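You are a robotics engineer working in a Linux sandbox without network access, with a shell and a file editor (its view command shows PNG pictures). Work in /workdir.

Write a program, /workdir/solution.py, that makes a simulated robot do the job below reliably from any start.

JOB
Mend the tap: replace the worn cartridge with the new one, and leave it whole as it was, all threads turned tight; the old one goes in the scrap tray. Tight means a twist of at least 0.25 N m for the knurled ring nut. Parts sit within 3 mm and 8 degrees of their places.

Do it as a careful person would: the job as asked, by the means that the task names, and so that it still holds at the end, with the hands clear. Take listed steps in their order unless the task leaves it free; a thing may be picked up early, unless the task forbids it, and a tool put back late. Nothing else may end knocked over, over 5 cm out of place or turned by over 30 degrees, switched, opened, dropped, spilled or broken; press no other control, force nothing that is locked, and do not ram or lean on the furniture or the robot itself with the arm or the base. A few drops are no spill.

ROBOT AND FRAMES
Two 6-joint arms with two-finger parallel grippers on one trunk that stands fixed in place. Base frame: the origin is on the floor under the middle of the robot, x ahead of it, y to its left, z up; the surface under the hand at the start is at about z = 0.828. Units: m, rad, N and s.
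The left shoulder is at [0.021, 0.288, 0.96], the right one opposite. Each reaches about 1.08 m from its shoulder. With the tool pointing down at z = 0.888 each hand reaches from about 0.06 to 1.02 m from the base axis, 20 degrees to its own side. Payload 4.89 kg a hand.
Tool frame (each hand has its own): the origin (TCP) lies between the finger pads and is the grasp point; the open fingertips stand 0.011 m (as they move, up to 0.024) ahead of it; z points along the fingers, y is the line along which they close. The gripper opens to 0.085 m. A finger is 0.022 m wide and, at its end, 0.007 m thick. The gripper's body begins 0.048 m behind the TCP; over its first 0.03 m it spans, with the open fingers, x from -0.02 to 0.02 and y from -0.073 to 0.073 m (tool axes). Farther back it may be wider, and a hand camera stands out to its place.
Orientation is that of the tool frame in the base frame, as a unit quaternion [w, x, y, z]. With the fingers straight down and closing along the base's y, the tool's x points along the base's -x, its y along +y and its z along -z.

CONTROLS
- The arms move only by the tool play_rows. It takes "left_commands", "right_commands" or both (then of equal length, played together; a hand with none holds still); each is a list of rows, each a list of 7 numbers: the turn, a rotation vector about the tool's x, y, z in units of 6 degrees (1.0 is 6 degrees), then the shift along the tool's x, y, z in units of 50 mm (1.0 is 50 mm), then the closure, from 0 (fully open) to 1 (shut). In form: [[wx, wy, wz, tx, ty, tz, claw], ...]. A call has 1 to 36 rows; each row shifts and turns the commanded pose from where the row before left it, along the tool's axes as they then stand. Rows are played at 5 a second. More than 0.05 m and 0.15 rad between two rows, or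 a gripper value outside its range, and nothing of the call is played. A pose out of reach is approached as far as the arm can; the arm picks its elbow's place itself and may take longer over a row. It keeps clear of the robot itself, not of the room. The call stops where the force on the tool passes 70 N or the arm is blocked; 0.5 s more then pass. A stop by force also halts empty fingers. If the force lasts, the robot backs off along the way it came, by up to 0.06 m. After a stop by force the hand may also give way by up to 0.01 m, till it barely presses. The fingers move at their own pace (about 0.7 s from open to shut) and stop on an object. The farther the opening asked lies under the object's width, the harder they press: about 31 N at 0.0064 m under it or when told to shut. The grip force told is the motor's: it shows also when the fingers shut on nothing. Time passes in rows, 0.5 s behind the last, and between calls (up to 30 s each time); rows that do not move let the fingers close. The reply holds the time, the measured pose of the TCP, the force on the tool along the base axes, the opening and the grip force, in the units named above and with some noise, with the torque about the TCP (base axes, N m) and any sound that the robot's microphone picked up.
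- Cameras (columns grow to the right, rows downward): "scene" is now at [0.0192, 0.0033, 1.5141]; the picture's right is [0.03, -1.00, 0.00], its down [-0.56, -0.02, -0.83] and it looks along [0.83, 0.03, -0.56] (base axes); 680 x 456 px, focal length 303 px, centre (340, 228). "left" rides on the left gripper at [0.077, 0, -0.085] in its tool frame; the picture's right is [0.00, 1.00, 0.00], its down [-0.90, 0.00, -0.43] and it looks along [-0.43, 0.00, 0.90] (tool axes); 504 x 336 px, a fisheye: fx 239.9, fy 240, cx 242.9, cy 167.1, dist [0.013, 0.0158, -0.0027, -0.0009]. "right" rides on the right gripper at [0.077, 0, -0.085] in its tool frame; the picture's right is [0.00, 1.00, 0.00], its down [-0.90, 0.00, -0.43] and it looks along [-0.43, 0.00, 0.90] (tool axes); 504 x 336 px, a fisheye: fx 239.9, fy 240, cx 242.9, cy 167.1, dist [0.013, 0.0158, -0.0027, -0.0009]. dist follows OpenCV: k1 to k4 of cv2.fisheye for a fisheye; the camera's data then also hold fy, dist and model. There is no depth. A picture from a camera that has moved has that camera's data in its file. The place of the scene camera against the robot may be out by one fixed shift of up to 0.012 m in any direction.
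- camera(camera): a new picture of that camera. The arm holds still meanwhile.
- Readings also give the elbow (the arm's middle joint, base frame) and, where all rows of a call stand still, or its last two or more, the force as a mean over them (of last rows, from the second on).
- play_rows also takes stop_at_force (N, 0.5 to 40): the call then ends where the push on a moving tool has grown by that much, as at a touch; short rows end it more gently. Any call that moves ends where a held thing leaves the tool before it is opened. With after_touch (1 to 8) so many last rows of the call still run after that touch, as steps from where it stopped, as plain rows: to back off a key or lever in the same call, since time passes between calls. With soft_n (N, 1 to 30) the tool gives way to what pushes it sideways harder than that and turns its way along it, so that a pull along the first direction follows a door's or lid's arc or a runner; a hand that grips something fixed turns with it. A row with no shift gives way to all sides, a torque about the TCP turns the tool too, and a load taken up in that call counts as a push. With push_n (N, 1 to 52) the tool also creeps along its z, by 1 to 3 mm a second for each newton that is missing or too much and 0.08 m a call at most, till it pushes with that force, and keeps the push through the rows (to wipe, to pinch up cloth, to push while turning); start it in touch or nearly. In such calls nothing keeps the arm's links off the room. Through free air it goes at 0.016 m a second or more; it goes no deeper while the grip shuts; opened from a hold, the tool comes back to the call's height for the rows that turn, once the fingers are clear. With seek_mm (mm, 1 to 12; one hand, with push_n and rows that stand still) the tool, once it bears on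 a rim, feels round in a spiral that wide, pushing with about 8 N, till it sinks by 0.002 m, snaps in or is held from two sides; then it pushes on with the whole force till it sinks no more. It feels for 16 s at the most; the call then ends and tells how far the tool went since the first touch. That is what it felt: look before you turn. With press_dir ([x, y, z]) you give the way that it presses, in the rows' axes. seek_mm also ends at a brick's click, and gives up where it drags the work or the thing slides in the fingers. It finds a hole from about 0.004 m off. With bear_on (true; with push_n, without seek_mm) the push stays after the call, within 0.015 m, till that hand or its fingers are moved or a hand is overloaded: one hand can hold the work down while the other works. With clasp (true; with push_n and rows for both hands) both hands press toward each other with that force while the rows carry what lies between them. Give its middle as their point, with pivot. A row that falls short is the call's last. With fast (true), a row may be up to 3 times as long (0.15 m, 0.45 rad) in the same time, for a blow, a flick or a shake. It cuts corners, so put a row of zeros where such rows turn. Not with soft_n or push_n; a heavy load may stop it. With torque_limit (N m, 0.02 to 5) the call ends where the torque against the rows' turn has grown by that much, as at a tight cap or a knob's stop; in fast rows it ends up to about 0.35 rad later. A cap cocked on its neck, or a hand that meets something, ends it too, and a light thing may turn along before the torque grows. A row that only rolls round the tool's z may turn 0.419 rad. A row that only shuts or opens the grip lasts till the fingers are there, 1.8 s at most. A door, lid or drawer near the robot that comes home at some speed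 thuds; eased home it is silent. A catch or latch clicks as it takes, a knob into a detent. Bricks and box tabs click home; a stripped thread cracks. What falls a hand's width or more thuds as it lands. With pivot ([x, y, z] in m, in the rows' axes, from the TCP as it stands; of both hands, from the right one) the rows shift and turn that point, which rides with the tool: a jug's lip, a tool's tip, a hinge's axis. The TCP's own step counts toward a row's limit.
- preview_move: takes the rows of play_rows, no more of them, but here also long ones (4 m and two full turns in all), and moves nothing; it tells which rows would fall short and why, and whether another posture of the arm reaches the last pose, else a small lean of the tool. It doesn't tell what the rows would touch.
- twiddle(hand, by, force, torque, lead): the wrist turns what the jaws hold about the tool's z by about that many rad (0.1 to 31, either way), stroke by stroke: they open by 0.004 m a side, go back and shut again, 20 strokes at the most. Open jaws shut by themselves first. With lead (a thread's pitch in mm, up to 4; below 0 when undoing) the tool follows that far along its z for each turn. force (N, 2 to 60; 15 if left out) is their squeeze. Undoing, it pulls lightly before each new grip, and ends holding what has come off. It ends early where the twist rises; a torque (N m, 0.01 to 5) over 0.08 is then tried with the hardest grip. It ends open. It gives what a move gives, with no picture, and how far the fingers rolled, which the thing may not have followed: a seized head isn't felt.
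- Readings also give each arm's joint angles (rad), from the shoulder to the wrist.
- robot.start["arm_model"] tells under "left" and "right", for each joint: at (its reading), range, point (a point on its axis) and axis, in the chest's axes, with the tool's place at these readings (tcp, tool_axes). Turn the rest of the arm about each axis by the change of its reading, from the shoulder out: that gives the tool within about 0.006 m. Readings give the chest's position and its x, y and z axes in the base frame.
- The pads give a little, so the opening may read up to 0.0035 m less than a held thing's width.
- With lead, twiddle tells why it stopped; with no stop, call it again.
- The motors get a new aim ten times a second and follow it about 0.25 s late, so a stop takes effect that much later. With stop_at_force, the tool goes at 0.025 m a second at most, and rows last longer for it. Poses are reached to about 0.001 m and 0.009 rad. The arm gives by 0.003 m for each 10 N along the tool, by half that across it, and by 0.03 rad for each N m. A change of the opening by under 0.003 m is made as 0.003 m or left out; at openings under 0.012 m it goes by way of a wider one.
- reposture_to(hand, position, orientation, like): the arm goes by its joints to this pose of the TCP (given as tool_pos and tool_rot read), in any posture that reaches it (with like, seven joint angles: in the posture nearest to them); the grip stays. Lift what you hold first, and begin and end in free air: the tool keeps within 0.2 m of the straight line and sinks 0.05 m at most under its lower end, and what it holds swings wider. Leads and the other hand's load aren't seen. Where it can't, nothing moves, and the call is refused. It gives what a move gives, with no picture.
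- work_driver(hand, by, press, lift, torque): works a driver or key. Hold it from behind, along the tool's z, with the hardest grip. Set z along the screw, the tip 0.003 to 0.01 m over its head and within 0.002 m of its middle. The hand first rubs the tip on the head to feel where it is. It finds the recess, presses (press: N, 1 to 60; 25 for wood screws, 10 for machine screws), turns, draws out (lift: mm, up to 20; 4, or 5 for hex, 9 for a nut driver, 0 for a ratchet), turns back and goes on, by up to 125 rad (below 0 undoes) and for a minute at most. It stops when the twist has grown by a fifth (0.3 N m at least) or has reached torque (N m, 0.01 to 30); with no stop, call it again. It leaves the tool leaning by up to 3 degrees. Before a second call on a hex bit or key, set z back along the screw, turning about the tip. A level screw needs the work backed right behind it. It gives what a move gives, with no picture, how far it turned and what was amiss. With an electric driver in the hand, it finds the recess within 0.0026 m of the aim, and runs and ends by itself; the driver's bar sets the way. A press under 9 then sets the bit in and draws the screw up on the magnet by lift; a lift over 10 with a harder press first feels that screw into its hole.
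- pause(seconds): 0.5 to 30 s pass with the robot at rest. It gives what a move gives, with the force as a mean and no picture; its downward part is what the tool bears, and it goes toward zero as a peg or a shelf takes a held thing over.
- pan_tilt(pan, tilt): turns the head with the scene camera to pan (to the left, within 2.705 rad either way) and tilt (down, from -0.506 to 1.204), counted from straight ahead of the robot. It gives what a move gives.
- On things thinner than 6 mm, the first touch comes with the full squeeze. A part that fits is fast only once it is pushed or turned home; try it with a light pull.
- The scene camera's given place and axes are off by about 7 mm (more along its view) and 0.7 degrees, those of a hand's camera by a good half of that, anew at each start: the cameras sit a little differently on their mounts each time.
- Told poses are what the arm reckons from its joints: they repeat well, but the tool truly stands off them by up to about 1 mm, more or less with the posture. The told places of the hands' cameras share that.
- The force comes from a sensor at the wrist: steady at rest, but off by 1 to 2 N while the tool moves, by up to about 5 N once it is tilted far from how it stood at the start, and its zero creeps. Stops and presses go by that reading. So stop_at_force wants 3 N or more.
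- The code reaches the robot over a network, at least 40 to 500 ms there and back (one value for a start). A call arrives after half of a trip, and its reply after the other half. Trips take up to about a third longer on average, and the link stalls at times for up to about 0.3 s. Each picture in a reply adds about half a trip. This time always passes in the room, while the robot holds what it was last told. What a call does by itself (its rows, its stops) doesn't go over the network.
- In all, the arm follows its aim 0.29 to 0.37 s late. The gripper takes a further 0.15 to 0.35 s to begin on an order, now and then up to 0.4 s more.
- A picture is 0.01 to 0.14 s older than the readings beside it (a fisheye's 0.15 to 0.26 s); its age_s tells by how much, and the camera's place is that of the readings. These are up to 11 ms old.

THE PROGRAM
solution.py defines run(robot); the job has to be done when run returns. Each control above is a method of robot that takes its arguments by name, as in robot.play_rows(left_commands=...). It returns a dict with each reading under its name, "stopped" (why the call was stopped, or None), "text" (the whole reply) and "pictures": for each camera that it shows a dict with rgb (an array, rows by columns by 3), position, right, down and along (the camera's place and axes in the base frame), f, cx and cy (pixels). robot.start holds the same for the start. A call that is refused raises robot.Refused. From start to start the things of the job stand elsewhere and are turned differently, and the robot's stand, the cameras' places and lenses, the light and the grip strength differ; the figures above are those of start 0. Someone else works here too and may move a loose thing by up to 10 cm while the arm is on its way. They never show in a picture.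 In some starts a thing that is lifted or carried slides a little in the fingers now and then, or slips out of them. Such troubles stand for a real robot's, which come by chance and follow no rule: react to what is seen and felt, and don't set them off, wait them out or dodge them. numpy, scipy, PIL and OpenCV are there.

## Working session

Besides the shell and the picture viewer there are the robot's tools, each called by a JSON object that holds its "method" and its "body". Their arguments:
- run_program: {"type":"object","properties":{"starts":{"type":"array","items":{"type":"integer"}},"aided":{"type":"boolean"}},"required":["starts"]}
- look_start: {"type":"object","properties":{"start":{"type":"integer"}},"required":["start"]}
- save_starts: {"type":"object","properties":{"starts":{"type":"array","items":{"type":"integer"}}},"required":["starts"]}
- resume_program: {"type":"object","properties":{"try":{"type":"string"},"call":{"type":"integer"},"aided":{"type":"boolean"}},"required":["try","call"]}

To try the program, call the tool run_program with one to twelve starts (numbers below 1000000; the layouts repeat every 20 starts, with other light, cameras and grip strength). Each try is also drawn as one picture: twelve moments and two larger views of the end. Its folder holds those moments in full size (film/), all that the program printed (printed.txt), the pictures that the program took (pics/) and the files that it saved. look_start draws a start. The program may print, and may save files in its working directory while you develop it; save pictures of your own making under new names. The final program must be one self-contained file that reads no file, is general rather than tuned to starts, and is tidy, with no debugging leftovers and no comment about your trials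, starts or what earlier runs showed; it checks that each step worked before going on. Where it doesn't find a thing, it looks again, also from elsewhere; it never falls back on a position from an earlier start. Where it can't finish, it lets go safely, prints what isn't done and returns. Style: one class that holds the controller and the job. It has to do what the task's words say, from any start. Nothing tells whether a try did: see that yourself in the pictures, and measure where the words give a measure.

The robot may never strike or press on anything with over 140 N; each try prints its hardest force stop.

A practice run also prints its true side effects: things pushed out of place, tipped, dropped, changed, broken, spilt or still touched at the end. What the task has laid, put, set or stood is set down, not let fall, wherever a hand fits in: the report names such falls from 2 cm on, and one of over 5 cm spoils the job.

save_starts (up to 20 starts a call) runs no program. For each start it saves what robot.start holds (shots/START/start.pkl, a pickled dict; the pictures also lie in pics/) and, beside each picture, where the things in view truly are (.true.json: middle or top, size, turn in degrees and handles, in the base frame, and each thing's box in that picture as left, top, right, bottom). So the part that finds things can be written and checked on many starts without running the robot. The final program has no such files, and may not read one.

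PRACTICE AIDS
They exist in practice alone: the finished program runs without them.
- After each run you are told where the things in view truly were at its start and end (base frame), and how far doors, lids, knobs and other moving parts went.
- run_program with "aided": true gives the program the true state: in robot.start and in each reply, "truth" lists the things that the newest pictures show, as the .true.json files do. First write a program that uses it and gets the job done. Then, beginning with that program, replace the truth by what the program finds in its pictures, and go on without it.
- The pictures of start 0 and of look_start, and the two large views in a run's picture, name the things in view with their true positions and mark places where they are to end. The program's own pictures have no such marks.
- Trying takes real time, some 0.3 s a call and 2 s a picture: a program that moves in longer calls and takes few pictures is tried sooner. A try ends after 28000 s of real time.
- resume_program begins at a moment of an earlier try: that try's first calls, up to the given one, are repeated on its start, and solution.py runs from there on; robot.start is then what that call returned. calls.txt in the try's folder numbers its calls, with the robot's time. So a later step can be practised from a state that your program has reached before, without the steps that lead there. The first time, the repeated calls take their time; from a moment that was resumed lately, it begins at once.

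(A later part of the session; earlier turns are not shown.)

View /workdir/view/a.png

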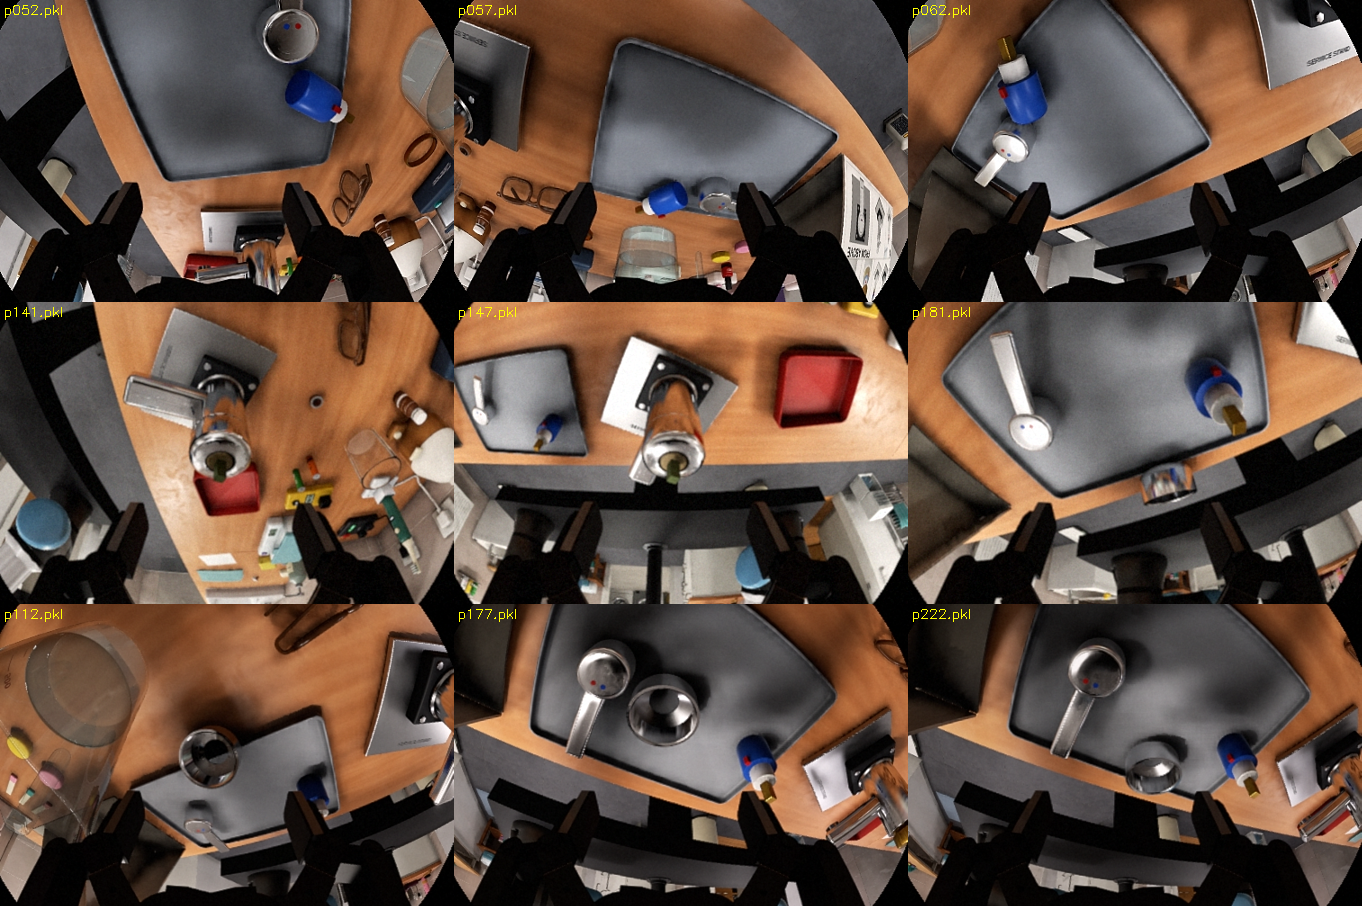

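```bash
cd /workdir; wc -l src/*.py; cat src/10_geometry.py src/20_shapes.py
```

```text
  101 src/10_geometry.py
  131 src/20_shapes.py
  261 src/30_vision.py
   41 src/40_arm.py
  798 src/50_job.py
 1332 total
"""Replace the cartridge of a mixer tap.

Lever, dome and ring nut are taken off and parked, the worn cartridge goes into the scrap tray, the new one is
put in, and the tap is built up again. Things are found by fitting shape models to the edges and colours in the
pictures. Poses are 4 x 4 matrices in the base frame; units are m, rad and N unless mm is said.
"""
from itertools import product
from types import SimpleNamespace

import cv2
import numpy as np
from scipy.spatial import cKDTree
from scipy.spatial.transform import Rotation

MM = 0.001
TURN = 2 * np.pi
UP = np.array([0.0, 0.0, 1.0])


# ---------------------------------------------------------------------------------------------- poses

def pose(place=(0, 0, 0), turn=(0, 0, 0)):
    """The pose with this place and this rotation vector."""
    result = np.eye(4)
    result[:3, :3] = Rotation.from_rotvec(turn).as_matrix()
    result[:3, 3] = place
    return result


def upright(place, yaw=0.0):
    return pose(place, yaw * UP)


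def shifted(start, by):
    return pose(by) @ start


def spun(where, angle):
    """The pose turned about the vertical through its own place."""
    return upright(where[:3, 3], angle) @ shifted(where, -where[:3, 3])


def carry(by, points):
    return points @ by[:3, :3].T + by[:3, 3]


def inverse(of):
    return np.linalg.inv(of)


def rotation_vector(matrix):
    return Rotation.from_matrix(matrix[:3, :3]).as_rotvec()


def angle_between(a, b):
    return np.linalg.norm(rotation_vector(inverse(a) @ b))


def tilt_of(of):
    return np.arccos(np.clip(of[2, 2], -1, 1))


def yaw_of(of):
    """The turn about the vertical, told by the y axis, which stays level when a tool is pitched."""
    return np.arctan2(-of[0, 1], of[1, 1])


def tool_down(place, yaw=0.0, pitch=0.0):
    """A tool pose with the fingers down; a pitch leans their tips away from the hand camera's side."""
    return upright(place, yaw) @ pose(turn=(0, np.pi - pitch, 0))


def tool_across(place, closing):
    """A tool pose that closes along this direction, with the fingers as far down as that allows."""
    along = unit(closing * closing[2] - UP)
    return pose(place, rotation_vector(np.c_[np.cross(closing, along), closing, along]))


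def wrap(angle, period=TURN):
    return (angle + period / 2) % period - period / 2


def unit(vectors):
    return vectors / (np.linalg.norm(vectors, axis=-1, keepdims=True) + 1e-12)


def distance(a, b):
    """The level distance between two poses."""
    return np.linalg.norm(a[:2, 3] - b[:2, 3])


def lattice(low, high, step):
    """Points that fill a box, at most a step apart."""
    lines = [np.linspace(a, b, int(np.ceil((b - a) / step)) + 1) for a, b in zip(low, high)]
    return np.stack(np.meshgrid(*lines), -1).reshape(-1, 3)


def grid(radius, step):
    """Level shifts, a step apart, that reach the radius on every side."""
    line = step * np.arange(-np.ceil(radius / step), np.ceil(radius / step) + 1)
    return np.array([[x, y, 0] for x in line for y in line])

# ---------------------------------------------------------------------------------------------- shapes

def bevelled(profile, bevel):
    """The profile with its corners rounded, but for those on the axis."""
    points = []
    for before, corner, after in zip(np.roll(profile, 1, 0), profile, np.roll(profile, -1, 0)):
        back, on = bevel * unit(before - corner), bevel * unit(after - corner)
        points += [corner + back, corner + 0.3 * (back + on), corner + on] if bevel and corner[0] else [corner]
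    return np.array(points)


def solid(profile, bevel=0.0, core=(0, 0), at=(0, 0), slope=0.0, paint=None):
    """A profile of (radius, height) points in mm, swept round a rectangle of half sizes `core` that lies at `at`.

    The profile runs anticlockwise. With no core the solid is a turned part; with one it is a rounded block or a
    tray. A slope shears it upward along -x. Its edge samples hold a point, the edge's direction and the normals of
    the two faces that meet there.
    """
    profile, core, centre = bevelled(np.array(profile), bevel) * MM, np.array(core) * MM, np.array([*at, 0]) * MM
    step = TURN / 48
    angles = (np.arange(48) + 0.5) * step
    arc = np.c_[np.cos(angles), np.sin(angles)]
    outline = [np.c_[np.sign(arc) * core, arc]]
    for axis in (0, 1):
        for along in np.arange(MM - core[axis], core[axis], 2 * MM):
            outline += [np.roll([[along, side * core[1 - axis]], [0, side]], axis, 1).reshape(1, 4) for side in (-1, 1)]
    outline = np.vstack(outline)
    foot, out = np.pad(outline[:, :2], ((0, 0), (0, 1))) + centre, np.pad(outline[:, 2:], ((0, 0), (0, 1)))
    round_about = np.cross(UP, out)
    runs = np.roll(profile, -1, 0) - profile
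    samples = []
    for k, (radius, height) in enumerate(profile):
        before, after = unit(runs[k - 1]), unit(runs[k])
        face = after[1] * out - after[0] * UP
        if radius > 0:
            samples.append(np.stack([foot + radius * out + height * UP, round_about,
                                     before[1] * out - before[0] * UP, face], 1))
        length = np.linalg.norm(runs[k])
        for along in np.arange(MM / 2, length, 1.5 * MM) if 2 * radius + runs[k][0] > 0 and after[1] else []:
            r, z = profile[k] + along * after
            lean = after[1] * round_about * step / 2
            samples.append(np.stack([foot + r * out + z * UP, after[0] * out + after[1] * UP,
                                     face - lean, face + lean], 1)[:48])

    samples = np.concatenate(samples)
    samples[:, :2, 2] -= slope * samples[:, :2, 0]
    samples[:, 2:, 0] += slope * samples[:, 2:, 2]

    cell = MM / 4
    bottom = profile[:, 1].min() - 2 * cell
    cells = np.round((profile - [0, bottom]) / cell).astype(np.int32)
    section = cv2.fillPoly(np.zeros(cells.max(0)[::-1] + 3, np.uint8), [cells], 1)

    def contains(points):
        beyond = np.maximum(np.abs(points[..., :2] - centre[:2]) - core, 0)
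        row = np.clip((points[..., 2] + slope * points[..., 0] - bottom) / cell + 0.5, 0, len(section) - 1)
        column = np.minimum(np.hypot(beyond[..., 0], beyond[..., 1]) / cell + 0.5, section.shape[1] - 1)
        return section[row.astype(int), column.astype(int)] > 0

    low, high = samples[:, 0].min(0), samples[:, 0].max(0)
    cloud = np.random.default_rng(0).uniform(low, high, (600, 3))
    return SimpleNamespace(samples=samples, contains=contains, low=low, high=high, paint=paint,
                           cloud=cloud[contains(cloud)][:40])


def drum(radius, bottom, top, **options):
    return solid([(0, bottom), (radius, bottom), (radius, top), (0, top)], **options)


def block(x, y, z, corner=0.5, **options):
    """A block over these ranges in mm, with its upright edges rounded."""
    return drum(corner, *z, core=(np.ptp(x) / 2 - corner, np.ptp(y) / 2 - corner), at=(np.mean(x), np.mean(y)),
                **options)


def tray(size, height, corner, draft, paint):
    return [solid([(0, 0), (corner - draft, 0), (corner, height), (corner - 1, height), (corner - 4, 4), (0, 4)],
                  core=np.array(size) / 2 - corner, paint=paint)]


def cartridge(body, neck, stem):
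    return [drum(17.5, 3, 37.3, bevel=0.4, paint=body), drum(11.8, 37.3, 52.2, bevel=0.5, paint=neck),
            block((-4, 4), (-4, 4), (52.6, 72.3), paint=stem),
            block((-20.5, -17), (-2.4, 2.4), (29.3, 37.3))]


# Each shape stands on z = 0 with its axis along z. The spout, the lever's handle and the lug point along -x.
SHAPES = {
    "tap": [block((-97.4, 46), (-80.2, 80.2), (0, 9.8), paint="grey"),
            block((-40.2, 40.2), (-40.2, 40.2), (10, 27.4), corner=3.8, paint="black"),
            *[drum(3.9, 27.4, 32.3, at=(x, y)) for x in (-31.3, 31.3) for y in (-31.3, 31.3)],
            drum(31.4, 28, 34.3), drum(28.1, 34, 120.6, bevel=1.2),
            block((-104.6, -20), (-15.9, 15.9), (83, 98.5), corner=4, bevel=1.5)],
    "socket": [solid([(18, 0), (21.2, 0), (21.2, 15.2), (18, 15.2)], paint="brass")],
    "lever": [drum(20.2, 0, 29.5, bevel=2.6),
              block((-85.4, -18), (-8.8, 8.8), (18.5, 24.4), corner=2, bevel=1, slope=0.114),
              drum(2, 28.7, 29.1, at=(-8.2, -4)), drum(2, 28.7, 29.1, at=(-8.2, 4))],
    "dome": [solid([(26, 0.5), (28.5, 0.5), (28.5, 21.5), (27.4, 25.1), (25.3, 28.6), (22.6, 30.9), (18, 31.8),
                    (13.6, 31.8), (13.6, 22), (26, 20)])],
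    "nut": [solid([(22, -0.5), (24.6, -0.5), (24.6, 16.5), (12.2, 16.5), (12.2, 12), (22, 12)], bevel=1.2,
                  paint="brass")],
    "new cartridge": cartridge("blue", "grey", "brass"),
    "worn cartridge": cartridge(None, "brass", "green"),
    "parts tray": tray((200, 260), 11.5, 13, 0.3, "grey"),
    "scrap tray": tray((118.5, 138.8), 29.6, 11, 2, "red"),
}
HULLS = {name: np.vstack([part.samples[::5, 0] for part in shape]) for name, shape in SHAPES.items()}

# Hue (degrees), its tolerance and the least saturation of each paint.
HUES = {"red": (349, 21, 0.45), "brass": (42, 11, 0.35), "green": (72, 35, 0.25), "blue": (226, 20, 0.45)}


def grounded(name, turned, place):
    """The pose in which a thing that is turned like this rests on a floor, with its middle over the place."""
    points = carry(turned, HULLS[name])
    return shifted(turned, place - np.r_[(points.min(0) + points.max(0))[:2] / 2, points[:, 2].min()])


def middle_of(name, where):
    points = carry(where, HULLS[name])
    return (points.min(0) + points.max(0)) / 2


def postures(name, floor, on_axis):
    """Poses that cover the ways in which a part can be turned at a point of a floor or of the tap's axis."""
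    rolls = np.arange(-7 if name == "lever" else 0, 9) * np.pi / 8
    turns = [upright((0, 0, 0), yaw) @ pose(turn=(roll, 0, 0)) for yaw in np.arange(24) * TURN / 24 for roll in rolls]
    return [shifted(turned, floor) if on_axis and tilt_of(turned) < 0.5 else grounded(name, turned, floor)
            for turned in turns]
```

```bash
cd /workdir; cat src/30_vision.py src/40_arm.py
```

```text
# ---------------------------------------------------------------------------------------------- vision

def finger_reach(opening):
    """How far the fingertips stand ahead of the TCP at this opening."""
    return np.interp(opening, [0.0, 0.024, 0.049, 0.056, 0.07, 0.085], [0.0243, 0.024, 0.0215, 0.0205, 0.0168, 0.011])


def gripper(opening):
    """The room that the fingers and their links take up, as a shape in the tool frame."""
    def contains(points):
        behind = finger_reach(opening) - points[..., 2]
        side = np.abs(points[..., 1]) - opening / 2
        links = np.maximum(behind - 0.03, 0)
        return ((behind > -0.0007) & (np.abs(points[..., 0]) < 0.012 + np.minimum(links, 0.008))
                & (side > -0.0007) & (side < 0.009 + 2 * links))
    return [SimpleNamespace(contains=contains, low=np.array([-0.02, -0.1, -0.08]), high=np.array([0.02, 0.1, 0.025]))]


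def make_view(picture, mount, blockers=()):
    """A picture with its lens and its pose, corrected by how the camera sits on its mount."""
    told = pose(picture["position"])
    told[:3, :3] = Rotation.from_matrix(np.c_[picture["right"], picture["down"], picture["along"]]).as_matrix()
    rgb = np.asarray(picture["rgb"], np.float32)
    return SimpleNamespace(told=told, pose=told @ mount, image=cv2.GaussianBlur(rgb, (0, 0), 0.7), maps={},
                           focal=np.array([picture["f"], picture.get("fy", picture["f"])]),
                           centre=np.array([picture["cx"], picture["cy"]]), dist=picture.get("dist"),
                           blockers=list(blockers))


def project(view, points):
    seen = (points - view.pose[:3, 3]) @ view.pose[:3, :3]
    if view.dist is None:
        scale = 1 / np.maximum(seen[..., 2], MM)
    else:
        off_axis = np.hypot(seen[..., 0], seen[..., 1]) + 1e-9
        angle = np.arctan2(off_axis, seen[..., 2])
        scale = angle * np.polyval([*view.dist[3::-1], 1], angle ** 2) / off_axis
    return view.centre + view.focal * seen[..., :2] * scale[..., None]


def read(image, pixels):
    """The image's values at a table of pixel positions; zero outside it."""
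    return cv2.remap(image, pixels.astype(np.float32), None, cv2.INTER_LINEAR)


def feature_map(view, kind, blur):
    """Per pixel, how well it matches a paint, or (for "edge") the doubled angle of the edge that runs there."""
    if (kind, blur) not in view.maps:
        if blur:
            result = cv2.GaussianBlur(feature_map(view, kind, 0), (0, 0), blur) * (1 + blur / 3 if kind == "edge" else 1)
        elif kind == "edge":
            gx, gy = (cv2.Sobel(view.image, cv2.CV_32F, *order, scale=1 / 8) for order in ((1, 0), (0, 1)))
            xx, yy, xy = (gx * gx).sum(2), (gy * gy).sum(2), (gx * gy).sum(2)
            result = np.dstack([xx - yy, 2 * xy]) / (xx + yy + 50)[..., None]
        else:
            hue, saturation, value = cv2.split(cv2.cvtColor(view.image / 255, cv2.COLOR_RGB2HSV))
            if kind == "grey":
                margin = np.minimum((0.33 - saturation) / 0.1, (value - 0.1) / 0.08)
            elif kind == "black":
                margin = (0.25 - value) / 0.1
            else:
                middle, tolerance, least = HUES[kind]
                margin = np.minimum((tolerance - np.abs(wrap(hue - middle, 360))) / 5, (saturation - least) / 0.15)
                margin = np.minimum(margin, (value - 0.08) / 0.05)
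            result = np.clip(margin + 0.5, 0, 1)
        view.maps[kind, blur] = result.astype(np.float32)
    return view.maps[kind, blur]


def changes(view, earlier, known):
    """Per pixel, how much has changed round it since an earlier view from the same place, but for the known hulls."""
    now, near = view.image * np.median(earlier.image / (view.image + 1), (0, 1)), np.ones((5, 5), np.uint8)
    difference = np.maximum(now - cv2.dilate(earlier.image, near), cv2.erode(earlier.image, near) - now).max(2)
    changed = np.clip(difference / 12 - 0.5, 0, 1).astype(np.float32)
    for hull in known:
        border = cv2.convexHull(np.clip(project(view, hull), -999, 1999).astype(np.int32))
        cv2.fillConvexPoly(changed, border, 0)
        cv2.polylines(changed, [border], True, 0, 7)
    return cv2.GaussianBlur(changed, (0, 0), 8)


def unhidden(view, points, bodies):
    """Which points have none of the (shape, pose) bodies between them and the camera."""
    clear = np.ones(len(points), bool)
    for shape, where in bodies:
        start = carry(inverse(where), points)
        ray = unit(carry(inverse(where), view.pose[:3, 3]) - start) + 1e-9
        for part in shape:
            walls = (np.array([part.low, part.high])[:, None] - start) / ray
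            enter, leave = np.maximum(walls.min(0).max(1), 1.2 * MM), walls.max(0).min(1)
            test = clear & (enter < leave)
            if test.any():
                way = np.linspace(enter[test], leave[test], 16)[..., None]
                clear[test] = ~part.contains(start[test] + way * ray[test]).any(0)
    return clear


def in_sight(view, points):
    """Which points lie in the picture with none of the view's blockers before them."""
    pixels = project(view, points)
    framed = np.all((pixels > 4) & (pixels < np.array(view.image.shape[1::-1]) - 5), 1)
    return framed & unhidden(view, points, view.blockers)


def outline(view, bodies, spacing=3):
    """The visible edges of (shape, pose) bodies: points `spacing` pixels apart, directions, and the share in sight."""
    found = []
    for shape, where in bodies:
        samples = np.concatenate([part.samples for part in shape])
        facing = np.einsum("nkc,nc->nk", samples[:, 2:], carry(inverse(where), view.pose[:3, 3]) - samples[:, 0]) > 0
        crease = np.einsum("nc,nc->n", samples[:, 2], samples[:, 3]) < 0.75
        samples = samples[(facing[:, 0] != facing[:, 1]) | (crease & facing[:, 0])] @ where[:3, :3].T
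        samples[:, 0] += where[:3, 3]
        found.append(samples)
    found = np.concatenate(found)
    lifted = found[:, 0] + 0.4 * MM * unit(found[:, 2] + found[:, 3])
    kept = np.flatnonzero(unhidden(view, lifted, bodies))
    kept = kept[np.unique(np.floor(project(view, found[kept, 0]) / spacing) @ [1, 1000], return_index=True)[1]]
    seen = kept[in_sight(view, lifted[kept])]
    return found[seen, 0], found[seen, 1], len(seen) / max(len(kept), 1)


def painted(view, bodies):
    """For each painted solid of the bodies: its paint and points that the view should show in that paint."""
    result = []
    for shape, where in bodies:
        for part in shape:
            if part.paint:
                others = [([other for other in its if other is not part], at) for its, at in bodies]
                points = carry(where, part.cloud)
                points = points[in_sight(view, points) & unhidden(view, points, others)]
                if len(points) >= 6:
                    result.append((part.paint, points[:20]))
    return result


def edge_normals(view, points, directions):
    along = unit(project(view, points + 1e-4 * directions) - project(view, points))
    return np.stack([-along[..., 1], along[..., 0]], -1)


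def match(view, bodies, shifts=np.zeros((1, 3)), blur=0, spacing=3):
    """How well the bodies agree with the picture, from 0 to about 1, at each of these shifts from their poses."""
    points, directions, share = outline(view, bodies, spacing)
    if len(points) * spacing < 40:
        return np.zeros(len(shifts))
    nx, ny = edge_normals(view, points, directions).T
    field = read(feature_map(view, "edge", blur), project(view, points + shifts[:, None]))
    score = np.mean(field[..., 0] * (nx * nx - ny * ny) + field[..., 1] * 2 * nx * ny, 1) * min(2 * share, 1)
    paints = [read(feature_map(view, paint, blur / 2), project(view, spots + shifts[:, None])).mean(1)
              for paint, spots in painted(view, bodies)]
    return score * (0.4 + 0.6 * np.mean(paints, 0)) if paints else score


def edge_offsets(view, pixels, normals, reach):
    """How far along each normal the picture's likeliest edge lies, and a weight that tells how clear it is."""
    steps = np.arange(-reach - 1.5, reach + 1.6, 0.5)
    line = pixels[:, None] + steps[:, None] * normals[:, None]
    profile = sum(read(view.image, line + side * normals[:, None, ::-1] * [1, -1]) for side in (-1, 0, 1)) / 3
    slope = np.linalg.norm(profile[:, 2:] - profile[:, :-2], axis=2)
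    low, mid, high, steps = slope[:, :-2], slope[:, 1:-1], slope[:, 2:], steps[2:-2]
    clearness = (mid >= low) * (mid > high) * mid ** 2 / (mid ** 2 + 100)
    best = np.argmax(clearness * np.exp(-(steps / reach) ** 2), 1)
    low, mid, high, clearness = (table[np.arange(len(best)), best] for table in (low, mid, high, clearness))
    return steps[best] + 0.25 * (high - low) / np.maximum(2 * mid - low - high, 1e-6) * (clearness > 0), clearness


def fit(views, groups, mount_freedom=0.0, reaches=(4, 3, 2, 2, 1.5, 1.5)):
    """Move each group's pose, and the camera's mount if that is free, till the edges lie on those in the views.

    A group has bodies (shape, pose within the group), a pose, and a freedom: the matrix whose columns are the
    shifts and turns (base axes) that the pose may take, each as long as it is uncertain.
    """
    count = 6 * len(groups) + 6
    total = np.zeros(count)
    mount_freedom = np.eye(6) * mount_freedom
    for reach in reaches:
        tables, offsets, weights = [], [], []
        for view in views:
            for k, group in enumerate(groups):
                points, directions, _ = outline(view, placed(group))
                if len(points) == 0:
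                    continue
                pixels, normals = project(view, points), edge_normals(view, points, directions)
                slope = np.stack([np.sum((project(view, points + 1e-5 * axis) - pixels) * normals, 1) / 1e-5
                                  for axis in np.eye(3)], 1)
                table = np.zeros((len(points), count))
                table[:, 6 * k:6 * k + 6] = np.c_[slope, np.cross(points - group.pose[:3, 3], slope)] @ group.freedom
                table[:, -6:] = -np.c_[slope @ view.pose[:3, :3],
                                       np.cross(points - view.pose[:3, 3], slope) @ view.pose[:3, :3]] @ mount_freedom
                offset, weight = edge_offsets(view, pixels, normals, reach)
                tables.append(table), offsets.append(offset), weights.append(weight)
        if not tables:
            return
        table, offset, weight = np.vstack(tables), np.concatenate(offsets), np.concatenate(weights)
        step = np.zeros(count)
        for _ in range(5):
            trust = weight / (1 + ((offset - table @ step) / (0.35 * reach)) ** 2)
            step = np.linalg.solve(table.T @ (table * trust[:, None]) + np.eye(count), table.T @ (trust * offset) - total)
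        total += step
        for group, part in zip(groups, step.reshape(-1, 6)):
            change = group.freedom @ part
            group.pose = pose(group.pose[:3, 3] + change[:3], change[3:]) @ shifted(group.pose, -group.pose[:3, 3])
        change = mount_freedom @ step[-6:]
        for view in views:
            view.pose = view.pose @ pose(change[:3], change[3:])


def placed(group):
    return [(shape, group.pose @ within) for shape, within in group.bodies]


def make_group(bodies, where, freedom):
    return SimpleNamespace(bodies=bodies, pose=where, freedom=np.eye(6) * freedom)


def search(view, bodies, guess, span, radius, freedom):
    """The best match of the bodies within a yaw span and a level radius of the guessed pose, and its pose."""
    size = max(np.linalg.norm(carry(within, part.samples[:, 0])[:, :2], axis=1).max()
               for shape, within in bodies for part in shape)
    pixel = np.linalg.norm(guess[:3, 3] - view.pose[:3, 3]) / view.focal[0]
    step = min(np.clip(size / 7, 2 * pixel, 5 * pixel), max(radius / 2, 2 * pixel))
    turn, tile = 1.3 * step / size, 120 * pixel
    tiles = [shift for shift in grid(max(radius - tile / 2, 0), tile) if np.linalg.norm(shift) < radius + tile / 2]
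    trials = [shifted(spun(guess, angle), shift) for shift in tiles
              for angle in turn * np.arange(-round(span / turn), round(span / turn) + 1)]
    shifts, unblocked = grid(min(radius, tile / 2), step), SimpleNamespace(**vars(view) | {"blockers": []})
    for keep in (10, 5, 2):
        scored = []
        for where in trials:
            scores = match(unblocked if shifts.max() > 0.03 else view, placed(make_group(bodies, where, 0)),
                           shifts, round(step / pixel) * 0.6, 4)
            scores[np.linalg.norm(where[:3, 3] + shifts - guess[:3, 3], axis=1) > radius + 2 * step] = -1
            scored.append((scores.max(), shifted(where, shifts[scores.argmax()])))
        best = [where for _, where in sorted(scored, key=lambda entry: -entry[0])[:keep]]
        if step < 2.5 * pixel and keep < 10:
            break
        step, turn = max(step / 2, pixel), turn / 2
        shifts = grid(2 * step, step)
        trials = [spun(where, angle) for where in best for angle in ((-turn, 0, turn) if span else (0,))]
    groups = [make_group(bodies, where, freedom) for where in best[:2]]
    for group in groups:
        fit([view], [group])
    return max(((match(view, placed(group))[0], group.pose) for group in groups), key=lambda entry: entry[0])


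def locate(views, shape, trials, shifts):
    """The best match in all views of a shape that is free to lie anyhow near the trial poses, and its pose."""
    def agreement(where, *options):
        return np.mean([match(view, [(shape, where)], *options) for view in views], 0)

    scored = []
    for where in trials:
        scores = agreement(where, shifts, 4, 6)
        scored.append((scores.max(), shifted(where, shifts[scores.argmax()])))
    groups = [make_group([(shape, np.eye(4))], where, [0.005] * 3 + [0.1] * 3)
              for _, where in sorted(scored, key=lambda entry: -entry[0])[:10]]
    for group in groups:
        fit(views, [group], reaches=(8, 6, 5, 4, 3, 2, 2, 1.5))
    return max(((agreement(group.pose)[0], group.pose) for group in groups), key=lambda entry: entry[0])

# ---------------------------------------------------------------------------------------------- arm

def arm_pose(model, joints):
    """The tool's pose in the chest's axes at these joint angles, and its Jacobian."""
    total, axes, points = np.eye(4), [], []
    for angle, at, point, axis in zip(joints, model["at"], np.array(model["point"]), np.array(model["axis"])):
        axes.append(total[:3, :3] @ axis)
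        points.append(carry(total, point))
        turn = pose(turn=axis * (angle - at))
        total = total @ shifted(turn, point - carry(turn, point))
    tool = pose(model["tcp"])
    tool[:3, :3] = Rotation.from_matrix(np.transpose(model["tool_axes"])).as_matrix()
    tool = total @ tool
    return tool, np.c_[np.cross(axes, tool[:3, 3] - points), axes].T


def arm_joints(model, target, joints):
    """Joint angles near the given ones that put the tool at the target (chest's axes), and what is left over."""
    joints = np.array(joints, float)
    for _ in range(25):
        tool, jacobian = arm_pose(model, joints)
        error = np.r_[target[:3, 3] - tool[:3, 3], rotation_vector(target @ inverse(tool))]
        if np.linalg.norm(error) < 1e-4:
            break
        step = jacobian.T @ np.linalg.solve(jacobian @ jacobian.T + 1e-4 * np.eye(6), error)
        joints += step / max(1, np.abs(step[:6]).max() / 0.4)
        joints[3] = max(joints[3], 0.05)
    return joints, np.linalg.norm(error)


def hand_points(opening):
    """Points all over the fingers, their links, the gripper's body, the camera and the wrist, in the tool frame."""
    reach, half = finger_reach(opening), opening / 2
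    side = np.vstack([lattice((-0.011, half, reach - 0.035), (0.011, half + 0.008, reach), 0.005),
                      lattice((-0.018, half, reach - 0.05), (0.018, half + 0.02, reach - 0.035), 0.009),
                      lattice((-0.02, 0.02, -0.078), (0.02, min(half + 0.04, 0.073), reach - 0.05), 0.012)])
    return np.vstack([side, side * [1, -1, 1], lattice((-0.04, -0.045, -0.16), (0.04, 0.045, -0.078), 0.015),
                      lattice((0.04, -0.025, -0.115), (0.097, 0.025, -0.07), 0.012),
                      lattice((-0.06, -0.06, -0.31), (0.06, 0.06, -0.17), 0.02)])
```

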